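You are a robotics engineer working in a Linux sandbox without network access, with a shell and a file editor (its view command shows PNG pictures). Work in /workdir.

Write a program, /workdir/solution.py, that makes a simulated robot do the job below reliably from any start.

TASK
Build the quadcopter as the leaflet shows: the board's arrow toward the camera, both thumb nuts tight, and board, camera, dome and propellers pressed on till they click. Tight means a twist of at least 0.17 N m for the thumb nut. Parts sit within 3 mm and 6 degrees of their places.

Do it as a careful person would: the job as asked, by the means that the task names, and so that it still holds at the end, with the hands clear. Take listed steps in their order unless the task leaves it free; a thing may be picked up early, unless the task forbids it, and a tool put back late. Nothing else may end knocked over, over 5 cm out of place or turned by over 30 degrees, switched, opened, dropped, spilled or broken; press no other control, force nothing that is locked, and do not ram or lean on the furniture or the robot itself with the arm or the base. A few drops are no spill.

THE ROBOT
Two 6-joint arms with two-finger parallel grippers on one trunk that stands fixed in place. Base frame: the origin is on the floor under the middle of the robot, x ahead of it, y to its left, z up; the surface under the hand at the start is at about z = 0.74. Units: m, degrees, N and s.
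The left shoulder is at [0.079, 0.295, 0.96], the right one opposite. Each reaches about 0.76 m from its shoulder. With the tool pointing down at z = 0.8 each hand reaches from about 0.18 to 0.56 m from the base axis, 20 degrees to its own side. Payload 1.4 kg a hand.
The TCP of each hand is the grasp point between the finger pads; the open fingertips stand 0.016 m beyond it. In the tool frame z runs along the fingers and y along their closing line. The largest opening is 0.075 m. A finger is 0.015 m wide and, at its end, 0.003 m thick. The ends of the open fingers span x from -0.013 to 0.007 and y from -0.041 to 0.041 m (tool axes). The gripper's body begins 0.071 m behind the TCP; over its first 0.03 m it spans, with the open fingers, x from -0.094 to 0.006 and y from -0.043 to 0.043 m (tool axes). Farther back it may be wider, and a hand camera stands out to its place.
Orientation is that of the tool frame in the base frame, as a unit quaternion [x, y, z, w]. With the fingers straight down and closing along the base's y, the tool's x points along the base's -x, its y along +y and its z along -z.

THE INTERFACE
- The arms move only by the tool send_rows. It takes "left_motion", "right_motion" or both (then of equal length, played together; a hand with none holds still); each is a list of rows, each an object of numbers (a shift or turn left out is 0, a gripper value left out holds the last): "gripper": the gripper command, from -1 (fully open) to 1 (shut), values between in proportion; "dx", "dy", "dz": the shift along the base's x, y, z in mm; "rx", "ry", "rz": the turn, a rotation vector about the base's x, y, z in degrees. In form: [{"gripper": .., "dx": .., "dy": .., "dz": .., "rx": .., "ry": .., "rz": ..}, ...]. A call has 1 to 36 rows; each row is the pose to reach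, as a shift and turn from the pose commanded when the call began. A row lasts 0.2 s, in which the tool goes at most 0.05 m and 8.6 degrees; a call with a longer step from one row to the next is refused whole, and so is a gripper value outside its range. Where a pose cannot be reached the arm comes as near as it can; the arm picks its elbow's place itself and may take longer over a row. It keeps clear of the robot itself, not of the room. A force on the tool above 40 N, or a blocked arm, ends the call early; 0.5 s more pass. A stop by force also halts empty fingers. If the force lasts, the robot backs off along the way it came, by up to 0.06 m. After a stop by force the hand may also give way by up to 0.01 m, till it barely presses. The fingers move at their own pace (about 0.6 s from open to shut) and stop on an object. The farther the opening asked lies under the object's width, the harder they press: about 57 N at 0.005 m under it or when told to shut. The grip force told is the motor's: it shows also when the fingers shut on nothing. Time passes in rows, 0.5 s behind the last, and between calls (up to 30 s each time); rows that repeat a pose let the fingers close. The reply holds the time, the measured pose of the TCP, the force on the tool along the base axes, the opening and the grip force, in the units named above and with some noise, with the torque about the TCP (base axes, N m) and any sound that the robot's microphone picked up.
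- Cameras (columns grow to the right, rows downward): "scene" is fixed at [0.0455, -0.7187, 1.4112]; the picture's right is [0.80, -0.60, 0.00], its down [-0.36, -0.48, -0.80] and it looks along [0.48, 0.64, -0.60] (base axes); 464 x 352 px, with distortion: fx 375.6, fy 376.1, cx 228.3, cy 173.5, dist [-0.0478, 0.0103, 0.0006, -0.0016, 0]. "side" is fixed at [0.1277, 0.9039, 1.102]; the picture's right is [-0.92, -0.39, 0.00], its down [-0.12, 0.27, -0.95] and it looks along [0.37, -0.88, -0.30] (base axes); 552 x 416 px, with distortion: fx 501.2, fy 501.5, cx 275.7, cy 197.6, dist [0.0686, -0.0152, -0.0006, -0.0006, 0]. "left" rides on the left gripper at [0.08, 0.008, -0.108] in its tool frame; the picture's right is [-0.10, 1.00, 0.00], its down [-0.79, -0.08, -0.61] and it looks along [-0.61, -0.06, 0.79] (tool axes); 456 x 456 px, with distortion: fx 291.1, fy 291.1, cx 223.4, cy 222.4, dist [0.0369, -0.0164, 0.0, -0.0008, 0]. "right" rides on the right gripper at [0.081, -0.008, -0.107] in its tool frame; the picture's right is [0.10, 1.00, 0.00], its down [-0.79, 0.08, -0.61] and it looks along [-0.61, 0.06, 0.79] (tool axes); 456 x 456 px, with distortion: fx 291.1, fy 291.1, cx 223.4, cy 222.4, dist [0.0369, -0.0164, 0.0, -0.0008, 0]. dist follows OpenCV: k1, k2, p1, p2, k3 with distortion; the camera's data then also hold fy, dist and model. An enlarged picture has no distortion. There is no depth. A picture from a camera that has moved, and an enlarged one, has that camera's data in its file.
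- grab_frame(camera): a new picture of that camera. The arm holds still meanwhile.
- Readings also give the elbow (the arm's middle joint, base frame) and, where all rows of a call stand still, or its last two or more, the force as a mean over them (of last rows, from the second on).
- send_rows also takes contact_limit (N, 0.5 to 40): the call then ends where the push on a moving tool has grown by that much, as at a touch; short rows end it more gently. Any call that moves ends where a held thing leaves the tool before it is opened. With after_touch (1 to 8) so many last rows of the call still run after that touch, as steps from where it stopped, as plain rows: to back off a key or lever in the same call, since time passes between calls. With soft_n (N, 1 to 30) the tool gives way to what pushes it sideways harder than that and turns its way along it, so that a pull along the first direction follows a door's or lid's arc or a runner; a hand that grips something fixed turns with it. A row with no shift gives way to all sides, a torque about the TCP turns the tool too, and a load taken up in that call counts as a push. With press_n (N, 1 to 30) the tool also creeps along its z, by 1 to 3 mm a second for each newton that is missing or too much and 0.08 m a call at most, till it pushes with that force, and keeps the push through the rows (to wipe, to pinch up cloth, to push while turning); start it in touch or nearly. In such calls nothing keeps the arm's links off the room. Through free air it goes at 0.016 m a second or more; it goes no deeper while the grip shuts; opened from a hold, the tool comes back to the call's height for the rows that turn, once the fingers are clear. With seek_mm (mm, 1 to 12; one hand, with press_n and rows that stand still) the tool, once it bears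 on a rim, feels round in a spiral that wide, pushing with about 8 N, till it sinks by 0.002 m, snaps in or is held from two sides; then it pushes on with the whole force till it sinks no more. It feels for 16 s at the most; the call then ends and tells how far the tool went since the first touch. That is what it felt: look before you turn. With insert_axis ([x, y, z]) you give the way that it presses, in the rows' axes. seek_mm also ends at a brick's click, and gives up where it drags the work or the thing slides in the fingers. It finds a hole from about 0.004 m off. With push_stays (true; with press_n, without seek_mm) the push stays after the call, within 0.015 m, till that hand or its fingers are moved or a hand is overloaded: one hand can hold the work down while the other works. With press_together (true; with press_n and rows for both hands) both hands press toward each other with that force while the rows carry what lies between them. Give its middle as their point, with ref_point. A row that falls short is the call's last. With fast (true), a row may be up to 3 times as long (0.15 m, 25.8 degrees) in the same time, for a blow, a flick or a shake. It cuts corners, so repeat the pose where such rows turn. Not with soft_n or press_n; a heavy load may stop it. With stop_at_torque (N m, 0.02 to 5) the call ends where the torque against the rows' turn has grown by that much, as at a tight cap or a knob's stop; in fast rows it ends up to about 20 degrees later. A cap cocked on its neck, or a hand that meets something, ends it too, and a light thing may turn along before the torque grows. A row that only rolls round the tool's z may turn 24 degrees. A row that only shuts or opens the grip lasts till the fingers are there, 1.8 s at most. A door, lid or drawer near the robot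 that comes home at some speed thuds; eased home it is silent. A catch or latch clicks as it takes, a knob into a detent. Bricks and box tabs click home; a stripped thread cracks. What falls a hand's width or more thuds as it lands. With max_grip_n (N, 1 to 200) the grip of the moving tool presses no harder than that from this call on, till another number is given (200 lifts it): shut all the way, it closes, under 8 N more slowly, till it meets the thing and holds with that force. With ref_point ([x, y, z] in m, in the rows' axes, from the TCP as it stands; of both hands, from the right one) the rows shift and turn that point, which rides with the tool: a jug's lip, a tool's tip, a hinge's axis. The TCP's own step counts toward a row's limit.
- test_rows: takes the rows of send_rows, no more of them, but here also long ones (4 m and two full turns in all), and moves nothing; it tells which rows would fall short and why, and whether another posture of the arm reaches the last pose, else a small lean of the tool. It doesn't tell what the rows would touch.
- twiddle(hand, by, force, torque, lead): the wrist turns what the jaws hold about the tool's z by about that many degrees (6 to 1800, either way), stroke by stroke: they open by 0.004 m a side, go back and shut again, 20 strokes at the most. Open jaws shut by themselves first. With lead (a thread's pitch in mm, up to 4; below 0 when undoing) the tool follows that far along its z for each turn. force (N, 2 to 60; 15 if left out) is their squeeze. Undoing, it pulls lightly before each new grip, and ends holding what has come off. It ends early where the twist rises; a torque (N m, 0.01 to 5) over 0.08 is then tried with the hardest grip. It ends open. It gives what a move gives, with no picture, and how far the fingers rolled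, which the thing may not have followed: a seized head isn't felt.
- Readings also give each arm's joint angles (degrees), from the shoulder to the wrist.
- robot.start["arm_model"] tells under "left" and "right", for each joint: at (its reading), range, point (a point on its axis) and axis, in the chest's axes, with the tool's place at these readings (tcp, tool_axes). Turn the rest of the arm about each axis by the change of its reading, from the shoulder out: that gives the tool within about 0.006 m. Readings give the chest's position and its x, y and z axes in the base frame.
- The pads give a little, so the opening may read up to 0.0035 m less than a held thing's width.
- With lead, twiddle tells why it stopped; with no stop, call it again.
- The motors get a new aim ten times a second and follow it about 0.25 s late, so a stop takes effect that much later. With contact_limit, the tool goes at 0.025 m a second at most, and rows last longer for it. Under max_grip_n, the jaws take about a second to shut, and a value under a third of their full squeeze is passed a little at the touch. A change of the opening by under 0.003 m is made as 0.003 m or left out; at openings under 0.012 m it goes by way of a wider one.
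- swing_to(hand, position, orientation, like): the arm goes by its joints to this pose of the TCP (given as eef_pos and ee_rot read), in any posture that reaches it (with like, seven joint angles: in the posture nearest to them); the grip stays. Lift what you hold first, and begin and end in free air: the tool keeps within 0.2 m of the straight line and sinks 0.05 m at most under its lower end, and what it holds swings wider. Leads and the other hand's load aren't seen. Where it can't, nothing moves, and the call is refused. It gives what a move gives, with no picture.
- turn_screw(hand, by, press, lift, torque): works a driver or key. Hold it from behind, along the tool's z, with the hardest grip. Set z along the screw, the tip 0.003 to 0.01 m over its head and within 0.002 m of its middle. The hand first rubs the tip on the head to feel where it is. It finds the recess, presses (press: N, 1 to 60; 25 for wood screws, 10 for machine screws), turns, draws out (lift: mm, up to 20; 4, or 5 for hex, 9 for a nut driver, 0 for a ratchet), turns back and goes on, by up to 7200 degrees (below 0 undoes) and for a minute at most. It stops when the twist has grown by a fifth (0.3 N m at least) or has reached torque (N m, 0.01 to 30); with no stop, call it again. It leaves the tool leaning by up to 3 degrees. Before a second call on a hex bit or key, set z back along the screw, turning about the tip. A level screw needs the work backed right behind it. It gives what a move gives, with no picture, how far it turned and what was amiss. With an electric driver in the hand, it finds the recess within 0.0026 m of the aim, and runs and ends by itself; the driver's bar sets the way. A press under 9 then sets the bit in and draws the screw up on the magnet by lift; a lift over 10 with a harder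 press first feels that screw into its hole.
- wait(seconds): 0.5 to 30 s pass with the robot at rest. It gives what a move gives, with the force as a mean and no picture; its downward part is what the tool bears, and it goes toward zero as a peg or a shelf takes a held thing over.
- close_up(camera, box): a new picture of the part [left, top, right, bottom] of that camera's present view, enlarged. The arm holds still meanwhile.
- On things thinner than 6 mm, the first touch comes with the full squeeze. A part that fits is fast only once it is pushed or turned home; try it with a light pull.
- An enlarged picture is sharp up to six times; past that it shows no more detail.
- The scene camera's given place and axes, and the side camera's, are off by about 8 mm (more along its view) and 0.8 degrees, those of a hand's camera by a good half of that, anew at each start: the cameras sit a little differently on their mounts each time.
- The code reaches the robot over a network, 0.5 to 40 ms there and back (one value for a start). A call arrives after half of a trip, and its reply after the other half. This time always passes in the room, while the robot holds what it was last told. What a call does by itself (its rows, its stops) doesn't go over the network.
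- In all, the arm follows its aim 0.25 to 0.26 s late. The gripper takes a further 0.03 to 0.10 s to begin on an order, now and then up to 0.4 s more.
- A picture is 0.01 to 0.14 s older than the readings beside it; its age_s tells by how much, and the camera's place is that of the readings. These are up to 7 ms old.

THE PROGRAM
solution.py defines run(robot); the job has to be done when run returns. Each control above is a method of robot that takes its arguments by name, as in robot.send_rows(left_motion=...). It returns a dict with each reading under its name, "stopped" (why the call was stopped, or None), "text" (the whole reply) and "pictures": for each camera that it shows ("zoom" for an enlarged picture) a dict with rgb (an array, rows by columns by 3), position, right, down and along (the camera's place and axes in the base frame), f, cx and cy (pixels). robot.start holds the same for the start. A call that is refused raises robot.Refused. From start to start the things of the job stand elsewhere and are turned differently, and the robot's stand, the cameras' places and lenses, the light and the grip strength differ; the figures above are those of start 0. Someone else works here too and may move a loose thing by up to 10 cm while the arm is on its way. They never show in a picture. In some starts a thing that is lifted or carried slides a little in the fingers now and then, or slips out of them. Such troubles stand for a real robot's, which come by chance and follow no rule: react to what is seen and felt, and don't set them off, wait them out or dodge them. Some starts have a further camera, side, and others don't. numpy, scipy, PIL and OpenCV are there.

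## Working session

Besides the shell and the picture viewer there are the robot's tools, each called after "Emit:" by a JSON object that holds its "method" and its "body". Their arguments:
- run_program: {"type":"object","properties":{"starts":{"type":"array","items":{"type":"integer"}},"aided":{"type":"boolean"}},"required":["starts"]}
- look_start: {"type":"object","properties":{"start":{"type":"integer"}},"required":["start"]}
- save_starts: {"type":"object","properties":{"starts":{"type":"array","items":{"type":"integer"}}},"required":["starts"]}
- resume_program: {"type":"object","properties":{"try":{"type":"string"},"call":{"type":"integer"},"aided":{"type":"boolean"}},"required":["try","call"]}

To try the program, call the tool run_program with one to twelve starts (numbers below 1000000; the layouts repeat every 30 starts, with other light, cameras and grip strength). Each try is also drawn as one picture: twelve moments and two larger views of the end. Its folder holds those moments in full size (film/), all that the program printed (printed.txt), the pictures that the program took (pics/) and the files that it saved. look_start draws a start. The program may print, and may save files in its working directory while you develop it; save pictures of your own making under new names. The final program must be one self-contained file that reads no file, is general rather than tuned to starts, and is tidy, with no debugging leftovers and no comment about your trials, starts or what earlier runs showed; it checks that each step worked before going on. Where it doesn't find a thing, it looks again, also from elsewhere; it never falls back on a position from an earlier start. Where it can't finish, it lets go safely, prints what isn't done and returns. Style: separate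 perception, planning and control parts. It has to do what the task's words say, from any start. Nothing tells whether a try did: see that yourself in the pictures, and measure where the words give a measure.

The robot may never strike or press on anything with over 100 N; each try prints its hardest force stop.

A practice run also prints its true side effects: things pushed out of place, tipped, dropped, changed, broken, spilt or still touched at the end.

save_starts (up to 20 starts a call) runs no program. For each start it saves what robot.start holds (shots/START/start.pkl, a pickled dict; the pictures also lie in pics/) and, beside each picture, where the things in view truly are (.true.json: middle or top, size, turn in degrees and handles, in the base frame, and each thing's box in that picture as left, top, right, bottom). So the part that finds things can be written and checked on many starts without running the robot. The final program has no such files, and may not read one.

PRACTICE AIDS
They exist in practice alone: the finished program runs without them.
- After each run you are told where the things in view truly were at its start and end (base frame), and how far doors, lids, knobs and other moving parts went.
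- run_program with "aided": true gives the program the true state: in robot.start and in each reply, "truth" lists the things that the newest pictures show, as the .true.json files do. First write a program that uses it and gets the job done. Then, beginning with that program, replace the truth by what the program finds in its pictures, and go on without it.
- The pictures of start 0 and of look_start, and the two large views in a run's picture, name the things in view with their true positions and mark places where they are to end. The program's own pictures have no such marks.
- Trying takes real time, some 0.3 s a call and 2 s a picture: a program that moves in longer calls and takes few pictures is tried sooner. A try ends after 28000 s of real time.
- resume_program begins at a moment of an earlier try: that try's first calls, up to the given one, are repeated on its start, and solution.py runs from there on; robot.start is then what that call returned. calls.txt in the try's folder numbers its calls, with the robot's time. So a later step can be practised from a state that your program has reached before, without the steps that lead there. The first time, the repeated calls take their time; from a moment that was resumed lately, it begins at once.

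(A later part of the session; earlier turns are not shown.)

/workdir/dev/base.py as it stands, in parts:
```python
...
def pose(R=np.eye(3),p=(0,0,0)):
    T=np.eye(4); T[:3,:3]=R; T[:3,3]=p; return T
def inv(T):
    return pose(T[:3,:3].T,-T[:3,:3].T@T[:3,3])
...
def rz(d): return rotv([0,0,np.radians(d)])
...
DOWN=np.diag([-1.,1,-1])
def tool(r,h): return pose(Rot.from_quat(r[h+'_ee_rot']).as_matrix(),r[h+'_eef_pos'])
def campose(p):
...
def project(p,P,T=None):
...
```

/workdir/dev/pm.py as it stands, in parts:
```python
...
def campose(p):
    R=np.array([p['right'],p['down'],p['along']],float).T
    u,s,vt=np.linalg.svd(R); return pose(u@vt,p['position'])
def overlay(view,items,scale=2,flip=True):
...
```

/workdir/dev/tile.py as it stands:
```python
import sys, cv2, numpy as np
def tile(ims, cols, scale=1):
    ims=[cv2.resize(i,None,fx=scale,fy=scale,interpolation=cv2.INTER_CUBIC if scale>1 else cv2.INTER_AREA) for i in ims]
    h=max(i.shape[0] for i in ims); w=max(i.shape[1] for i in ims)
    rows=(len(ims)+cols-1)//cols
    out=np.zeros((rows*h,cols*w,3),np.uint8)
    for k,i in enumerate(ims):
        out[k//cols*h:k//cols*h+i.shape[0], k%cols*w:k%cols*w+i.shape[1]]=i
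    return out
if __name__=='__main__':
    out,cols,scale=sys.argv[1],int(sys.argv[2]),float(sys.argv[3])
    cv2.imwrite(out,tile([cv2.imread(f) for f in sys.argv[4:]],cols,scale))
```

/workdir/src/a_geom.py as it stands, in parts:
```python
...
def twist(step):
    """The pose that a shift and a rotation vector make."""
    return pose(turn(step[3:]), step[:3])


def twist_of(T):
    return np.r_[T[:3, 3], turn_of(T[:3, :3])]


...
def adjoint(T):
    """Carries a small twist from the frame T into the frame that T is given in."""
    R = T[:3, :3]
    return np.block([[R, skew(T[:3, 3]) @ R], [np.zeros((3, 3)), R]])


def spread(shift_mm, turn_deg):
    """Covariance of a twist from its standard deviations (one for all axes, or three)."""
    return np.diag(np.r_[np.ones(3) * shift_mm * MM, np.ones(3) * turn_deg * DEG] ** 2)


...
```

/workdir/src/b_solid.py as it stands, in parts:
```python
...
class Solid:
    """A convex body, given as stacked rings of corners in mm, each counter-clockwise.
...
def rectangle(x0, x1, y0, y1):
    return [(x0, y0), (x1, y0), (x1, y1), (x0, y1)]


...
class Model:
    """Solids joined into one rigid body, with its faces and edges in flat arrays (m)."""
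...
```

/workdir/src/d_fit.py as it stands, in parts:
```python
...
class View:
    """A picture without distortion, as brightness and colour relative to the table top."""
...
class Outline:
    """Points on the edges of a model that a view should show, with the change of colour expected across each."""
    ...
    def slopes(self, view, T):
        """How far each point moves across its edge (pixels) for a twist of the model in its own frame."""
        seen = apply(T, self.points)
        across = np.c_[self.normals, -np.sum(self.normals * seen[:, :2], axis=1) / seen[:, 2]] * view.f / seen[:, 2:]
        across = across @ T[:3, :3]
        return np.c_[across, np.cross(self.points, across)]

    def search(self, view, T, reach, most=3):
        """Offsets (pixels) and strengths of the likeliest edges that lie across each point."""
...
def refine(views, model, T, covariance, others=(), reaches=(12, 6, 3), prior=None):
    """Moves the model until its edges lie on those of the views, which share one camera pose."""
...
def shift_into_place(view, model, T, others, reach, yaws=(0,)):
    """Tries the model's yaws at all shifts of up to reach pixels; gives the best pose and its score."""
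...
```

View /workdir/v/a.png

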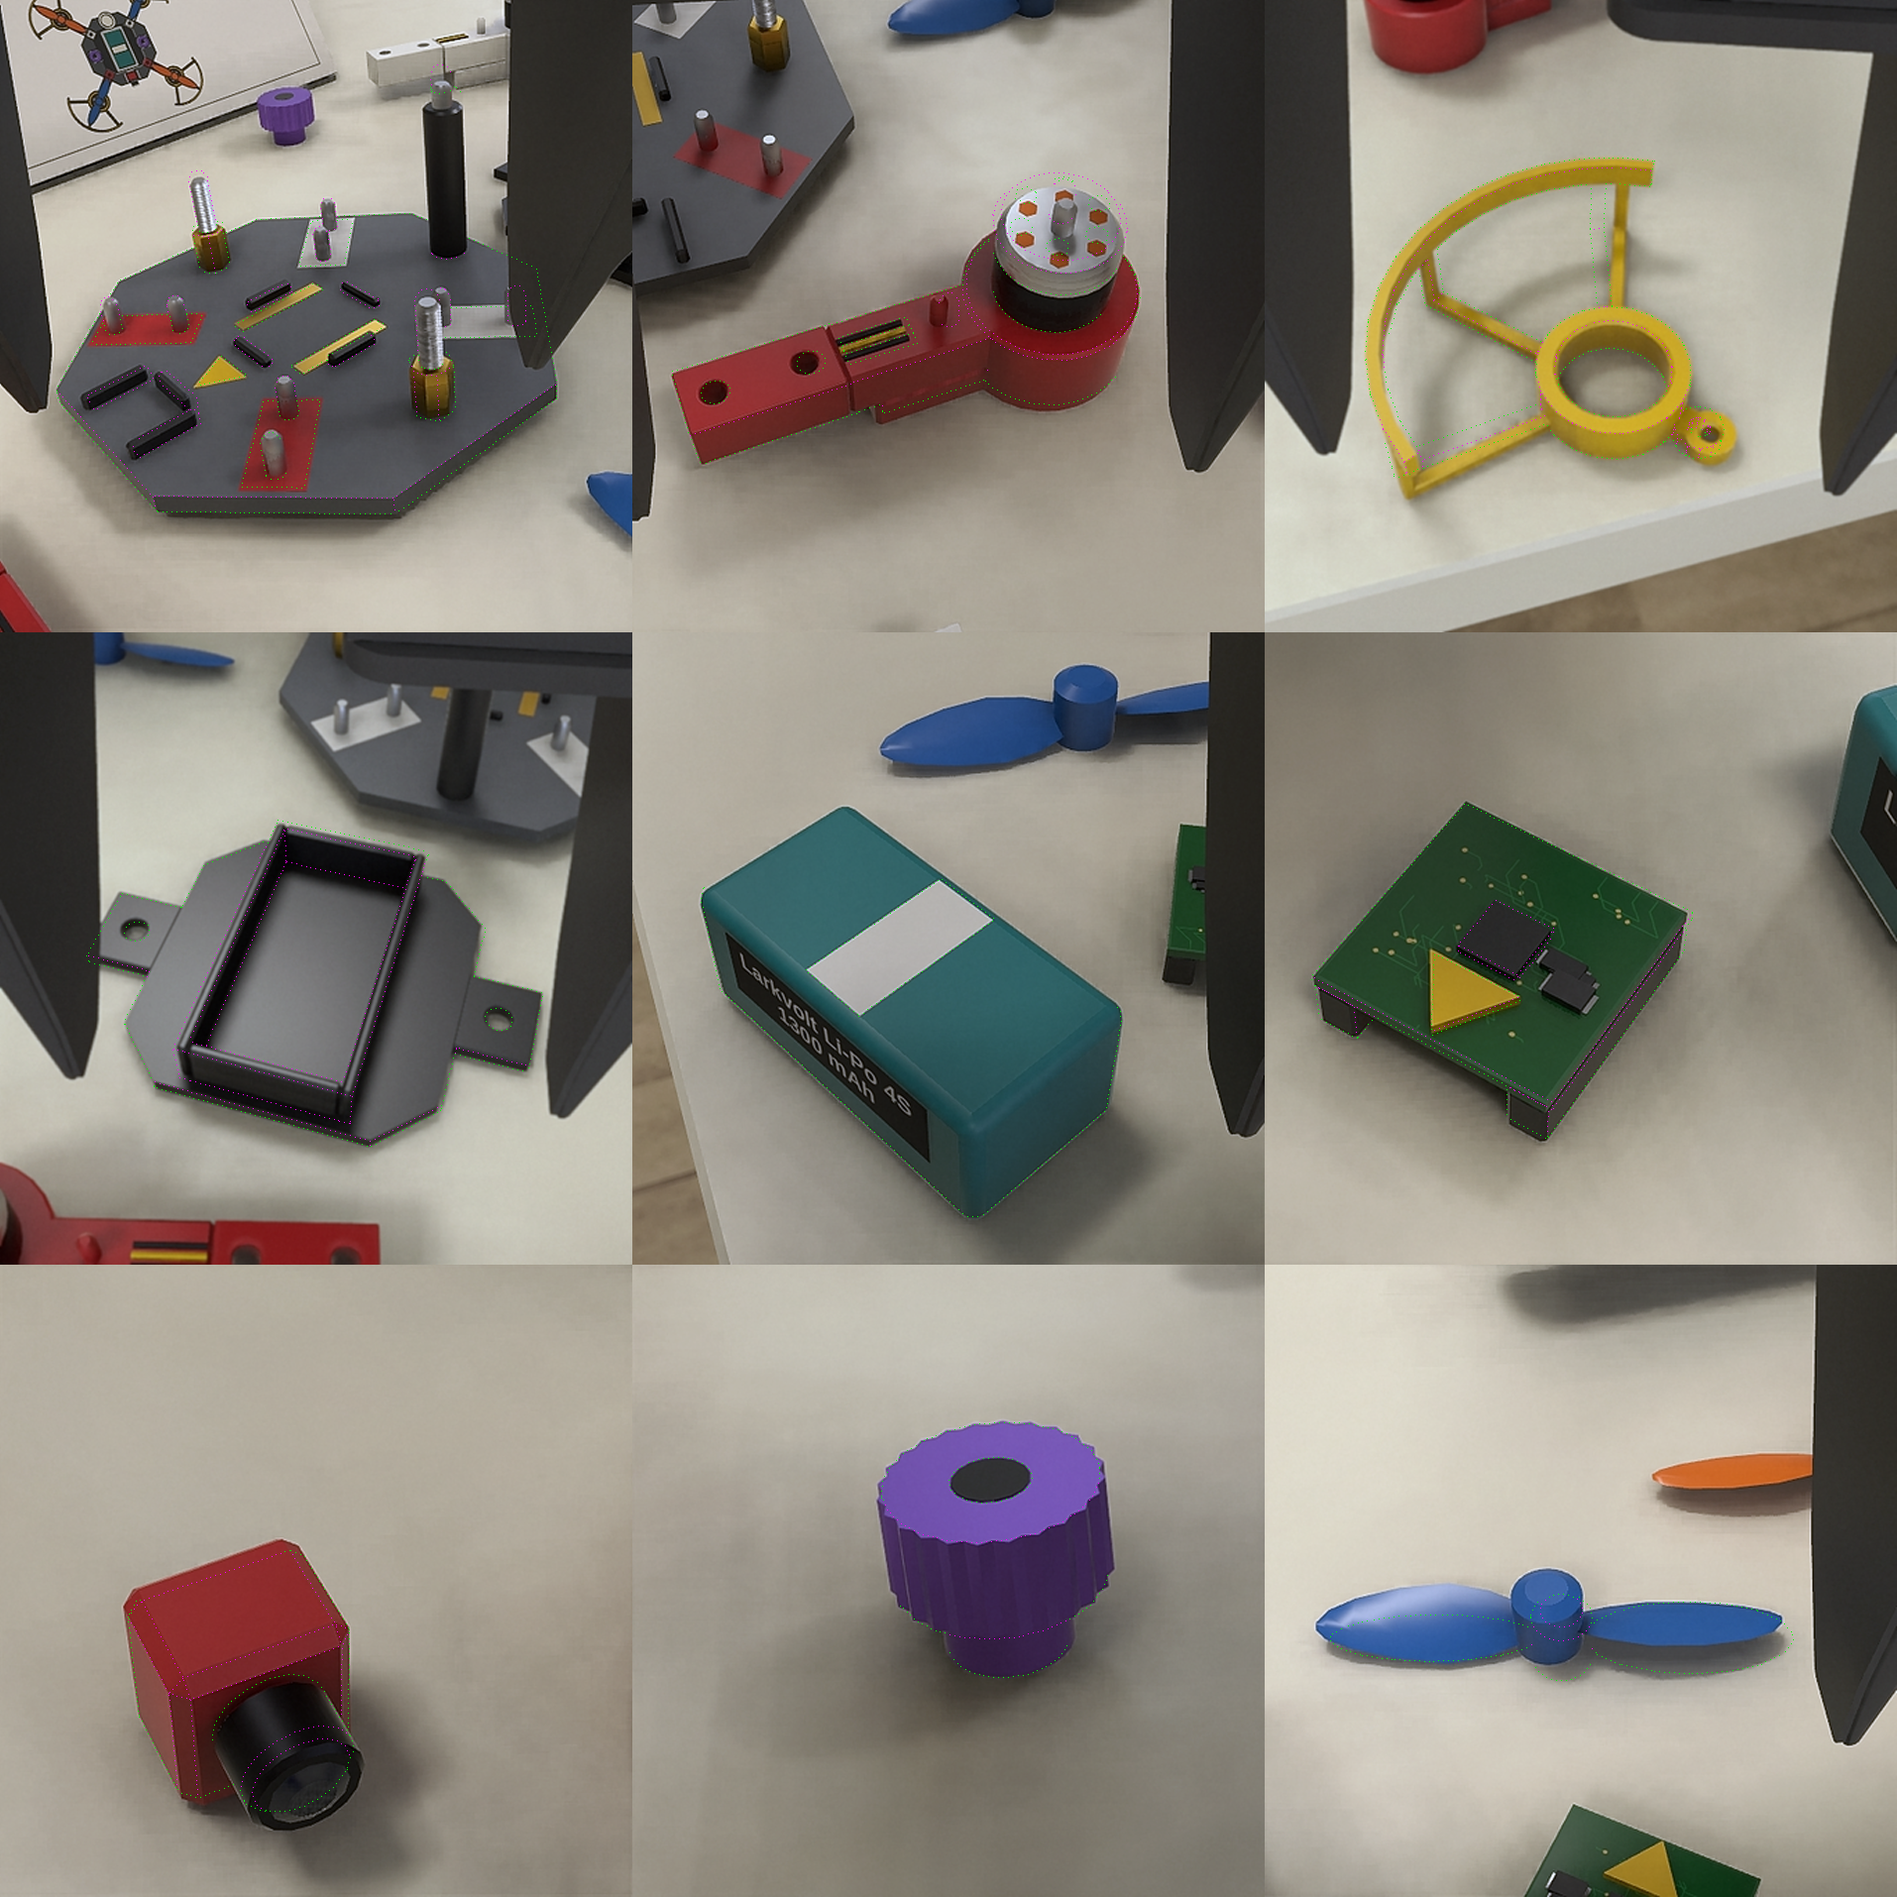

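```bash
cd /workdir; cat > dev/ex2.py <<'E'
def run(robot):
    st=robot.start
    log=[]
    def goto(h,T): return robot.swing_to(hand=h,position=T[:3,3].tolist(),orientation=Rot.from_matrix(T[:3,:3]).as_quat().tolist())
    def cu(cam,P,size):
        f=st['pictures'][cam]; u=project(f,P)[0]; d=np.linalg.norm(np.array(P)-f['position']); s=f['f']*size/d/2
        return robot.close_up(camera=cam,box=[int(u[0]-s*1.32),int(u[1]-s),int(u[0]+s*1.32),int(u[1]+s)])['pictures']['zoom']
    def add(name,r,z,full=None): log.append(dict(name=name,r={k:v for k,v in r.items() if k!='pictures'},zoom=z,full=full))
    P=np.array([.30,.46,.93])
    goto('left',pose(DOWN,P))
    for g in (-1,0,1):
        r=robot.send_rows(left_motion=[{'gripper':g}],right_motion=[{'gripper':g}]); r=robot.wait(seconds=.5)
        for h in('left','right'):
            add('own'+h,r,robot.close_up(camera=h,box=[123,120,323,320])['pictures']['zoom'],robot.grab_frame(camera=h)['pictures'][h])
    for g in (1,-1):
        robot.send_rows(left_motion=[{'gripper':g}])
        for az in (-68,-23,22,67,112):
            try: r=goto('left',pose(rz(az)@DOWN,P))
            except robot.Refused as e: print(e); continue
            r=robot.wait(seconds=.5)
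            add('side',r,cu('side',P+[0,0,.03],.125),cu('side',P+[0,0,.06],.22))
    pickle.dump(log,open('log.pkl','wb'))
E
cat dev/base.py dev/ex2.py > solution.py
```

```text
(no output)
```

Emit:
{"method": "run_program", "body": {"starts": [0], "aided": true}}

```text
start 0: the program ran to its end; ended at 31 s after 61 calls; force stops 0; side effects: none; picture: runs/007_start0/film.png
truly, at the start (base frame, m): quadcopter hub middle [0.515, 0.034, 0.773], turned 179.0 degrees; motor arm middle [0.477, -0.193, 0.765], turned -165.0 degrees; rotor guard middle [0.454, -0.354, 0.754], turned 132.0 degrees; motor arm middle [0.459, 0.146, 0.765], turned -178.0 degrees; rotor guard middle [0.621, 0.267, 0.754], turned 89.0 degrees; motor arm middle [0.481, 0.264, 0.765], turned 92.0 degrees; rotor guard middle [0.596, 0.393, 0.754], turned -78.0 degrees; motor arm middle [0.634, -0.167, 0.765], turned -113.0 degrees; rotor guard middle [0.678, -0.345, 0.754], turned -71.0 degrees; top plate middle [0.49, -0.1, 0.748], turned 0.0 degrees; flight battery middle [0.295, 0.305, 0.755], turned 24.0 degrees; kit propeller middle [0.295, -0.302, 0.748], turned -96.0 degrees; kit propeller middle [0.364, 0.382, 0.748], turned 175.0 degrees; kit propeller middle [0.442, 0.426, 0.748], turned 1.0 degrees; kit propeller middle [0.374, 0.022, 0.748], turned 3.0 degrees; control board middle [0.372, 0.31, 0.745], turned 150.0 degrees
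truly, at the end (base frame, m): quadcopter hub middle [0.515, 0.034, 0.773], turned 179.0 degrees; motor arm middle [0.477, -0.193, 0.765], turned -165.0 degrees; rotor guard middle [0.454, -0.354, 0.754], turned 132.0 degrees; motor arm middle [0.459, 0.146, 0.765], turned -178.0 degrees; rotor guard middle [0.621, 0.267, 0.754], turned 89.0 degrees; motor arm middle [0.481, 0.264, 0.765], turned 92.0 degrees; rotor guard middle [0.596, 0.393, 0.754], turned -78.0 degrees; motor arm middle [0.634, -0.167, 0.765], turned -113.0 degrees; rotor guard middle [0.678, -0.345, 0.754], turned -71.0 degrees; top plate middle [0.49, -0.1, 0.748], turned 0.0 degrees; flight battery middle [0.295, 0.305, 0.755], turned 24.0 degrees; kit propeller middle [0.295, -0.302, 0.748], turned -96.0 degrees; kit propeller middle [0.364, 0.382, 0.748], turned 175.0 degrees; kit propeller middle [0.442, 0.426, 0.748], turned 1.0 degrees; kit propeller middle [0.374, 0.022, 0.748], turned 3.0 degrees; control board middle [0.372, 0.31, 0.745], turned 150.0 degrees
```

```bash
cd /workdir; python3 - <<'E'
import sys,pickle,cv2; sys.path.insert(0,'/workdir/dev')
from tile import tile
import numpy as np
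log=pickle.load(open('runs/007_start0/log.pkl','rb'))
g=lambda p:(255*(p['rgb'][:,:,::-1]/255.)**.6).astype(np.uint8)
cv2.imwrite('v/a.png',tile([g(log[i]['zoom']) for i in (6,7,8,9,10,12,13,14)]+[g(log[i]['full']) for i in (7,9,12,14)],3,1.15))
cv2.imwrite('v/b.png',tile([g(log[i]['zoom']) for i in (0,2,4)]+[g(log[i]['full']) for i in (0,2,4)],3,1.4))
E
```

```text
(no output)
```

View /workdir/v/a.png

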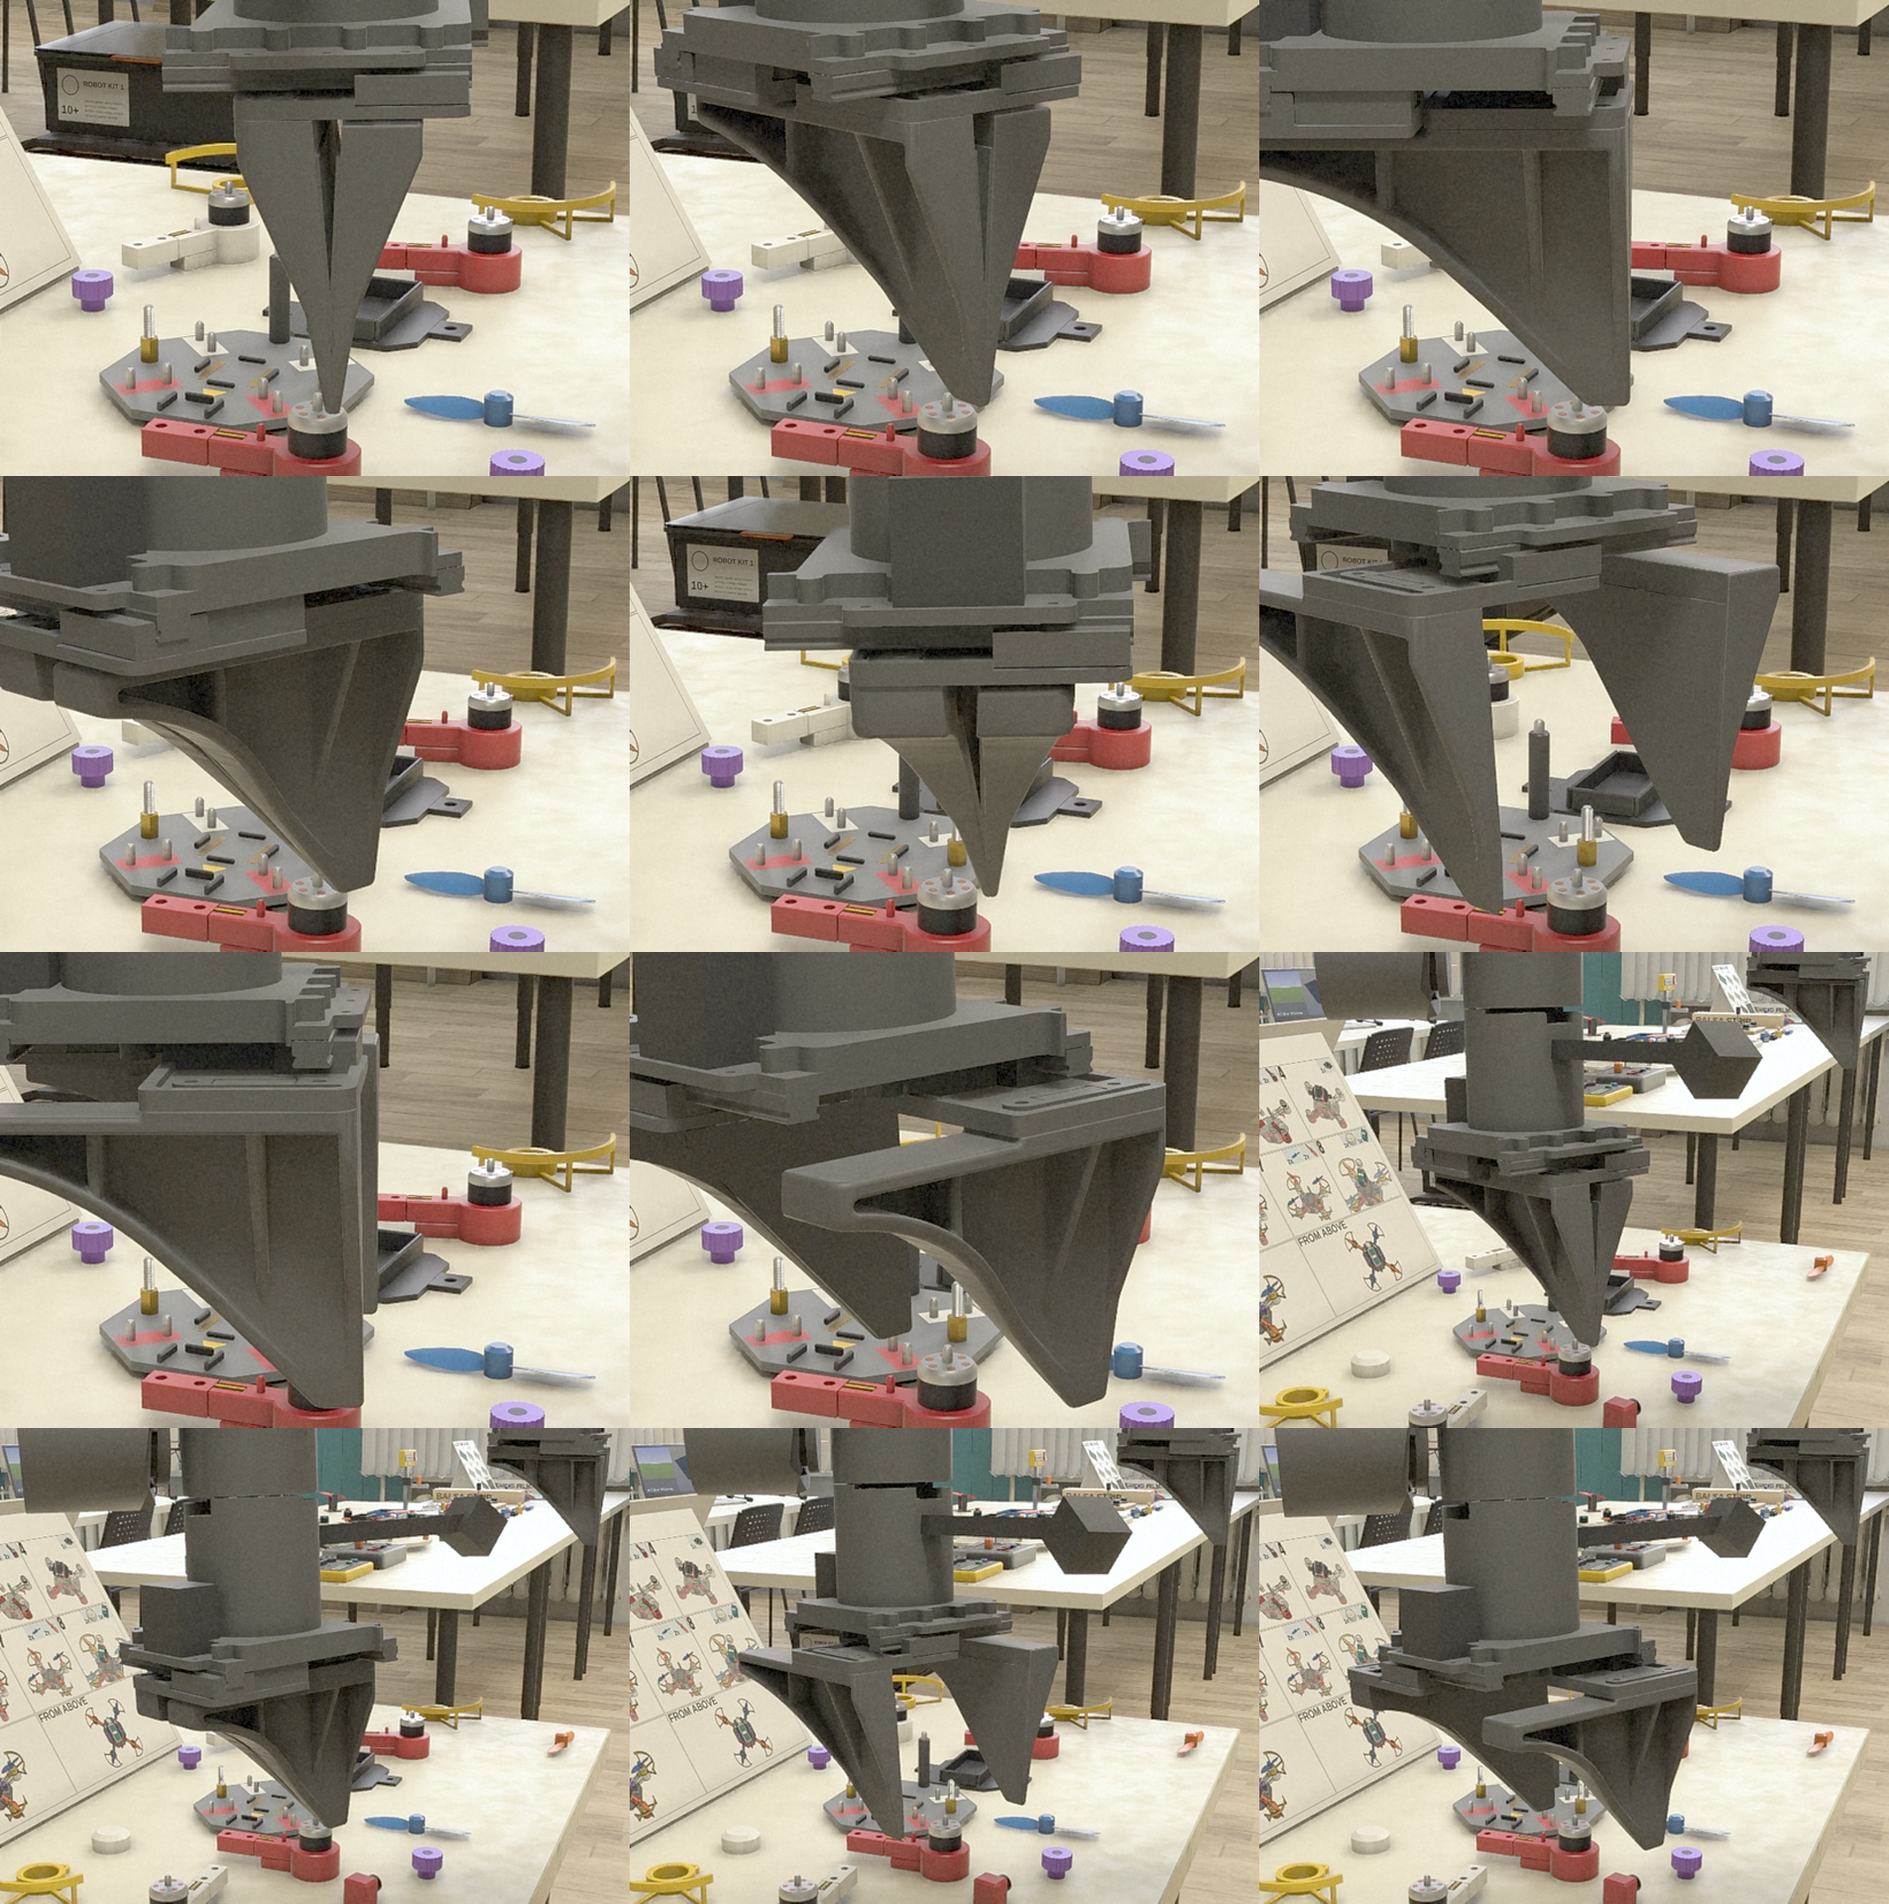

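View /workdir/v/b.png

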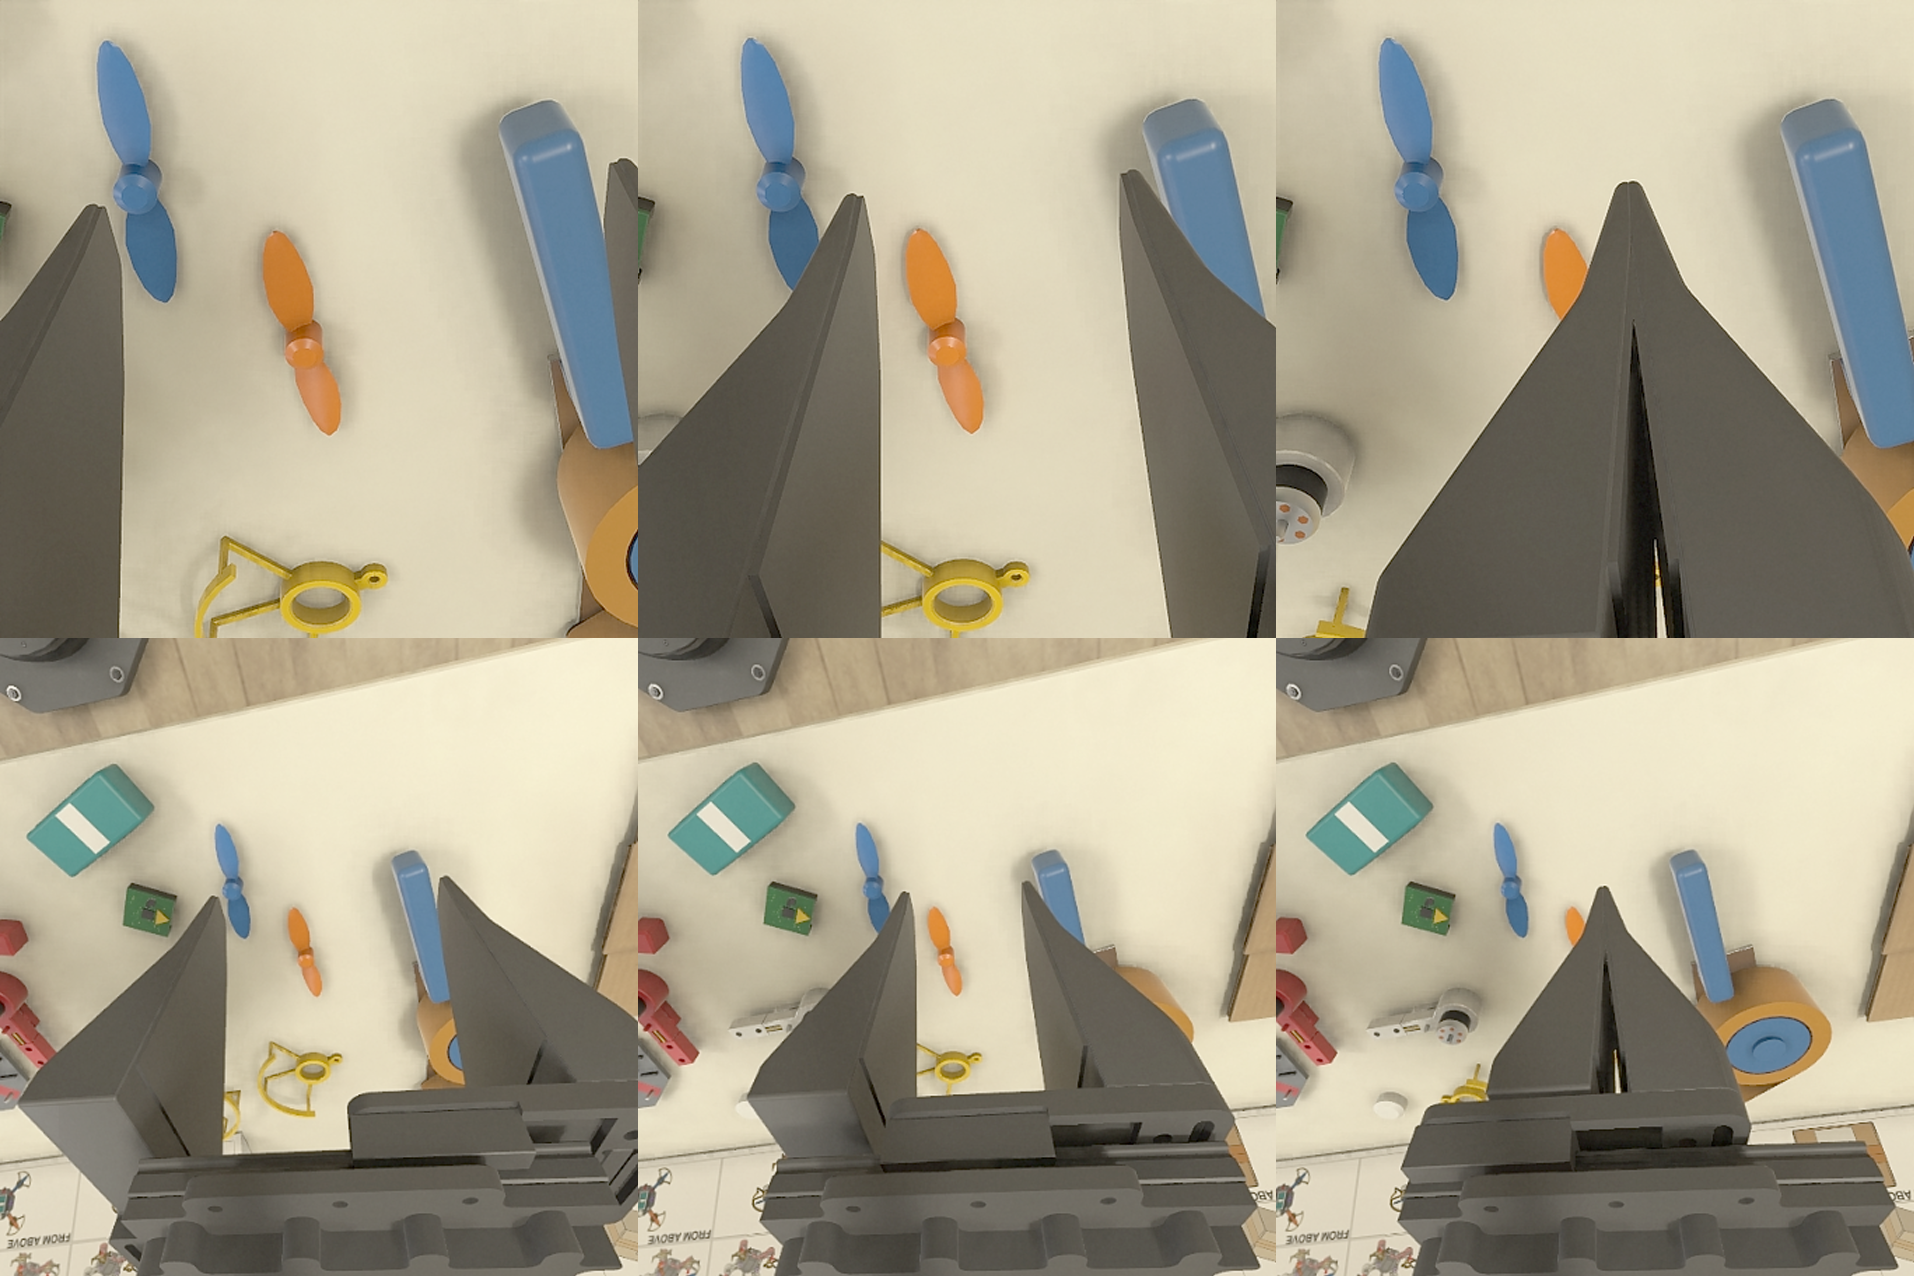

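```bash
cd /workdir
cat > dev/fing.py <<'E'
import sys; sys.path.insert(0,'/workdir/dev')
from pm import *
from tile import tile
import pickle
def tool(r,h): return pose(Rotation.from_quat(r[h+'_ee_rot']).as_matrix(),r[h+'_eef_pos'])
def fingers(p,w):
    L=[(p.z4,p.f4,p.b4,p.i4,p.o4),(p.z3,p.f3,p.b3,p.i3,p.o3),(p.z2,p.f2,p.b2,p.i2,p.o2),(p.z1,p.f1,p.b1,p.i1,p.o1),(p.z5,p.f5,p.b5,p.i5,p.o5),(16,p.f0,p.b0,p.i0,p.o0)]
    S=[]
    for s in(1,-1):
        R=[[(x,y,z) for x,y in rectangle(b,f,*sorted((s*(w/2+i),s*(w/2+o))))] for z,f,b,i,o in L]
        S+=[Solid(R[k:k+2],'gripper','outline') for k in range(len(L)-1)]
        S.append(box(-94,7.5,*sorted((s*(w/2+3),s*(w/2+23))),-62,L[0][0],'gripper','none'))
    S.append(box(-85,7.5,-38,38,-85,-63,'gripper','none'))
    S.append(box(-40,7.5,w/2-35,w/2+22,-64,-56,'gripper','none'))
    return S
FP=dict(z1=0,z2=-28,z3=-44,z4=-54,z5=14.5,f0=5,f5=6.5,f1=6.5,f2=6.5,f3=6.5,f4=6.5,b0=-2,b5=-4,b1=-18,b2=-42,b3=-62,b4=-85,i0=0,i5=0,i1=0,i2=1,i3=2,i4=2.6,o0=1.5,o5=2,o1=6.5,o2=17,o3=23,o4=23)
if os.path.exists('/workdir/dev/fp.json'): FP.update(json.load(open('/workdir/dev/fp.json')))
def white_of(p):
    a=p['rgb'].reshape(-1,3).astype(float); L=a.mean(1); return np.median(a[L>np.percentile(L,75)],axis=0)
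if __name__=='__main__':
    log=pickle.load(open('/workdir/runs/007_start0/log.pkl','rb'))
    obs=[]
    for i,e in enumerate(log):
        h='right' if e['name']=='ownright' else 'left'
        T=inv(campose(e['full']))@tool(e['r'],h); w=e['r'][h+'_width']*1000
        own=e['name']!='side'
        obs.append(dict(v=[View(e[k],white_of(e['full'])) for k in(('zoom','full') if own else ('zoom',))],T=T,T0=T,w=w,g=h if own else i,cov=spread(4,.4) if own else spread(10,2),own=own))
    M={'left':[],'right':[]}
    for s in range(30):
        st=pickle.load(open(f'/workdir/shots/{s}/start.pkl','rb'))
        for h in('left','right'):
            p=st['pictures'][h]; T=inv(campose(p))@tool(st,h); M[h].append(twist_of(inv(T)))
            obs.append(dict(v=[View(p,white_of(p))],T=T,T0=T,w=st[h+'_width']*1000,g=(s,h),cov=spread(4,.4),own=True))
    for h in M: print(h,np.mean(M[h],0).round(4),np.std(M[h],0).round(4))
    for o in obs:
        m=Model(fingers(NS(**FP),o['w'])); o['T'],sc=shift_into_place(o['v'][0],m,o['T'],[],o['v'][0].f*(.06 if o['own'] else .04))
        if o['own']:
            A=adjoint(inv(o['T0'])); o['cov']=A@o['cov']@A.T
        o['T']=refine(o['v'],m,o['T'],o['cov'],reaches=(14,8),prior=o['T0']).T
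    keys=[k for k in FP if k not in('i1','z5','z4')]
    F0=dict(FP); groups=list(dict.fromkeys(o['g'] for o in obs))
    for reach in(10,8,6,5,4,3,3,2.5):
        n=len(keys); N=np.zeros((n+6*len(groups),)*2); b=np.zeros(len(N)); cache={}; done=set(); res=[]
        for o in obs:
            w=round(o['w'],0)
            m=Model(fingers(NS(**FP),o['w']))
            if w not in cache:
                m0=Model(fingers(NS(**FP),w)); cache[w]=np.array([(Model(fingers(NS(**{**FP,k:FP[k]+.1}),w)).corners-m0.corners)/.1 for k in keys])
            D=cache[w]; gi=n+6*groups.index(o['g']); idx=np.r_[0:n,gi:gi+6]
            for v in o['v']:
                ol=Outline(v,m,o['T'],spacing=4); J=ol.slopes(v,o['T']); off,stn=ol.search(v,o['T'],reach)
                e=m.edges[ol.edge]; dP=D[:,e[:,0]]*(1-ol.share)+D[:,e[:,1]]*ol.share
                A=np.c_[np.einsum('knc,nc->nk',dP,J[:,:3]),J]
                lk=stn*np.exp(-.5*(off/(reach*.45))**2); bel=lk/(lk.sum(1,keepdims=True)+.15)*(ol.signed*.3)[:,None]*(1 if v.f>400 else .3)
                N[np.ix_(idx,idx)]+=(A*bel.sum(1,keepdims=True)).T@A; b[idx]+=A.T@(bel*off).sum(1)
                res.append(np.sqrt((bel*off**2).sum()/bel.sum()))
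            if o['g'] not in done:
                done.add(o['g']); K=np.linalg.inv(o['cov']); N[gi:gi+6,gi:gi+6]+=K; b[gi:gi+6]-=K@twist_of(inv(o['T0'])@o['T']); o['lead']=True
        for j,k in enumerate(keys): N[j,j]+=1/4; b[j]-=(FP[k]-F0[k])/4
        d=np.linalg.solve(N,b)
        for j,k in enumerate(keys): FP[k]+=d[j]
        lead={}
        for o in obs:
            gi=n+6*groups.index(o['g'])
            if o['g'] not in lead: lead[o['g']]=o['T']@twist(d[gi:gi+6])
            o['T']=lead[o['g']]
        print(reach,np.round(res[:22],1),np.mean(res[22:]))
    print({k:round(v,2) for k,v in FP.items()}); json.dump(FP,open('/workdir/dev/fp.json','w'))
    for h in M:
        E=np.array([twist_of(inv(o['T0'])@o['T'])/[MM,MM,MM,DEG,DEG,DEG] for o in obs if isinstance(o['g'],tuple) and o['g'][1]==h]); print(h,E.mean(0).round(2),E.std(0).round(2))
        E=np.array([twist_of(inv(o['T'])) for o in obs if isinstance(o['g'],tuple) and o['g'][1]==h]); print(h,E.mean(0).round(4),E.std(0).round(4))
    for o in obs[6:16]: print((twist_of(inv(o['T0'])@o['T'])/[MM,MM,MM,DEG,DEG,DEG]).round(1))
    cv2.imwrite('/workdir/v/a.png',tile([overlay(obs[i]['v'][k],[(Model(fingers(NS(**FP),obs[i]['w'])),obs[i]['T'])],1.15,False) for i,k in((0,0),(2,0),(4,1),(6,0),(8,0),(14,0))],3))
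E
time python3 dev/fing.py
```

```text
left [ 0.0798  0.0079 -0.1069 -0.497  -0.5473  1.6014] [0.0007 0.0007 0.0002 0.0015 0.0011 0.001 ]
right [ 0.0799 -0.0079 -0.1081 -0.5336 -0.4837  1.4153] [0.0005 0.0005 0.0002 0.0013 0.0011 0.0012]
10 [2.2 1.8 2.3 2.1 2.6 3.  3.  2.5 2.5 1.9 2.6 2.5 3.3 3.3 2.2 3.4 4.1 2.7
 3.  4.1 3.2 2.8] 2.2175009246022857
8 [1.3 1.4 1.3 1.6 3.4 2.1 3.4 2.1 4.4 4.5 4.2 4.  1.7 2.7 1.9 2.9 2.6 1.7
 2.  2.3 2.4 2.2] 1.3247225003918761
6 [1.  0.7 0.8 1.  1.6 1.  2.1 1.3 3.  2.7 2.9 3.  1.7 1.8 1.4 1.8 2.1 1.3
 1.5 1.8 1.8 1.5] 0.9245705488582714
5 [1.  0.9 0.8 0.8 1.3 1.1 1.4 0.9 2.7 2.1 2.5 2.4 1.1 1.4 1.1 1.1 1.7 1.1
 1.2 1.3 1.4 1.3] 0.7633003508825357
4 [0.8 0.9 0.7 0.6 1.2 1.2 1.3 0.7 2.2 1.7 2.1 2.  1.  1.1 0.9 0.8 1.5 1.
 1.  1.  1.  1.1] 0.6339257982781489
3 [0.8 0.7 0.6 0.5 1.  1.2 1.2 0.7 1.6 1.4 1.6 1.6 0.8 0.9 0.8 0.6 1.3 0.8
 0.8 0.9 0.7 0.8] 0.5464039178779091
3 [0.7 0.7 0.7 0.5 1.  1.2 1.2 0.7 1.5 1.4 1.7 1.5 0.8 0.9 0.8 0.7 1.2 0.8
 0.9 0.9 0.7 0.8] 0.5262966714267694
2.5 [0.7 0.7 0.6 0.5 0.9 1.1 1.1 0.7 1.3 1.2 1.5 1.4 0.7 0.8 0.7 0.6 1.  0.7
 0.8 1.  0.6 0.7] 0.4932567219632985
{'z1': np.float64(-5.85), 'z2': np.float64(-28.87), 'z3': np.float64(-45.07), 'z4': -54, 'z5': 14.5, 'f0': np.float64(5.82), 'f5': np.float64(7.9), 'f1': np.float64(8.02), 'f2': np.float64(7.88), 'f3': np.float64(7.81), 'f4': np.float64(9.36), 'b0': np.float64(-2.6), 'b5': np.float64(-4.08), 'b1': np.float64(-22.07), 'b2': np.float64(-41.74), 'b3': np.float64(-61.05), 'b4': np.float64(-85.27), 'i0': np.float64(0.65), 'i5': np.float64(-0.46), 'i1': 0, 'i2': np.float64(1.35), 'i3': np.float64(2.53), 'i4': np.float64(3.78), 'o0': np.float64(1.59), 'o5': np.float64(2.42), 'o1': np.float64(5.31), 'o2': np.float64(13.97), 'o3': np.float64(21.05), 'o4': np.float64(22.38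)}
left [ 0.37  0.48 -0.99 -0.07 -0.01  0.02] [2.99 2.81 3.78 0.21 0.08 0.15]
left [ 0.0794  0.0075 -0.1059 -0.4961 -0.548   1.6007] [0.003  0.0027 0.0036 0.0023 0.0025 0.0035]
right [-0.1   0.04 -1.98  0.12  0.01 -0.05] [3.24 2.39 4.18 0.16 0.1  0.12]
right [ 0.0801 -0.0081 -0.1061 -0.5353 -0.4827  1.4168] [0.0033 0.0023 0.0041 0.0022 0.0024 0.003 ]
[ 22.8  -2.8 -11.5   0.9  -0.6  -0.7]
[-0.2 -4.6  0.1  0.4  0.3  0.6]
[ 5.6  4.5 -0.3 -1.7  2.1  1.7]
[ 8.1  4.   4.5 -3.6  0.5  1.1]
[-2.4 11.   1.7 -1.5  0.8  2.4]
[15.6 -3.5 -9.9  0.9 -0.9  0.4]
[ 5.4  0.5 -0.9 -0.9  3.2  4.4]
[ 3.7 -9.4 -1.1 -1.6  2.4  1.3]
[ 6.9  5.4  4.3 -3.   0.6  3.7]
[-14.7  10.9  -4.5  -2.7  -0.3   3.2]
real	0m28.184s
user	0m18.939s
sys	0m9.644s
```

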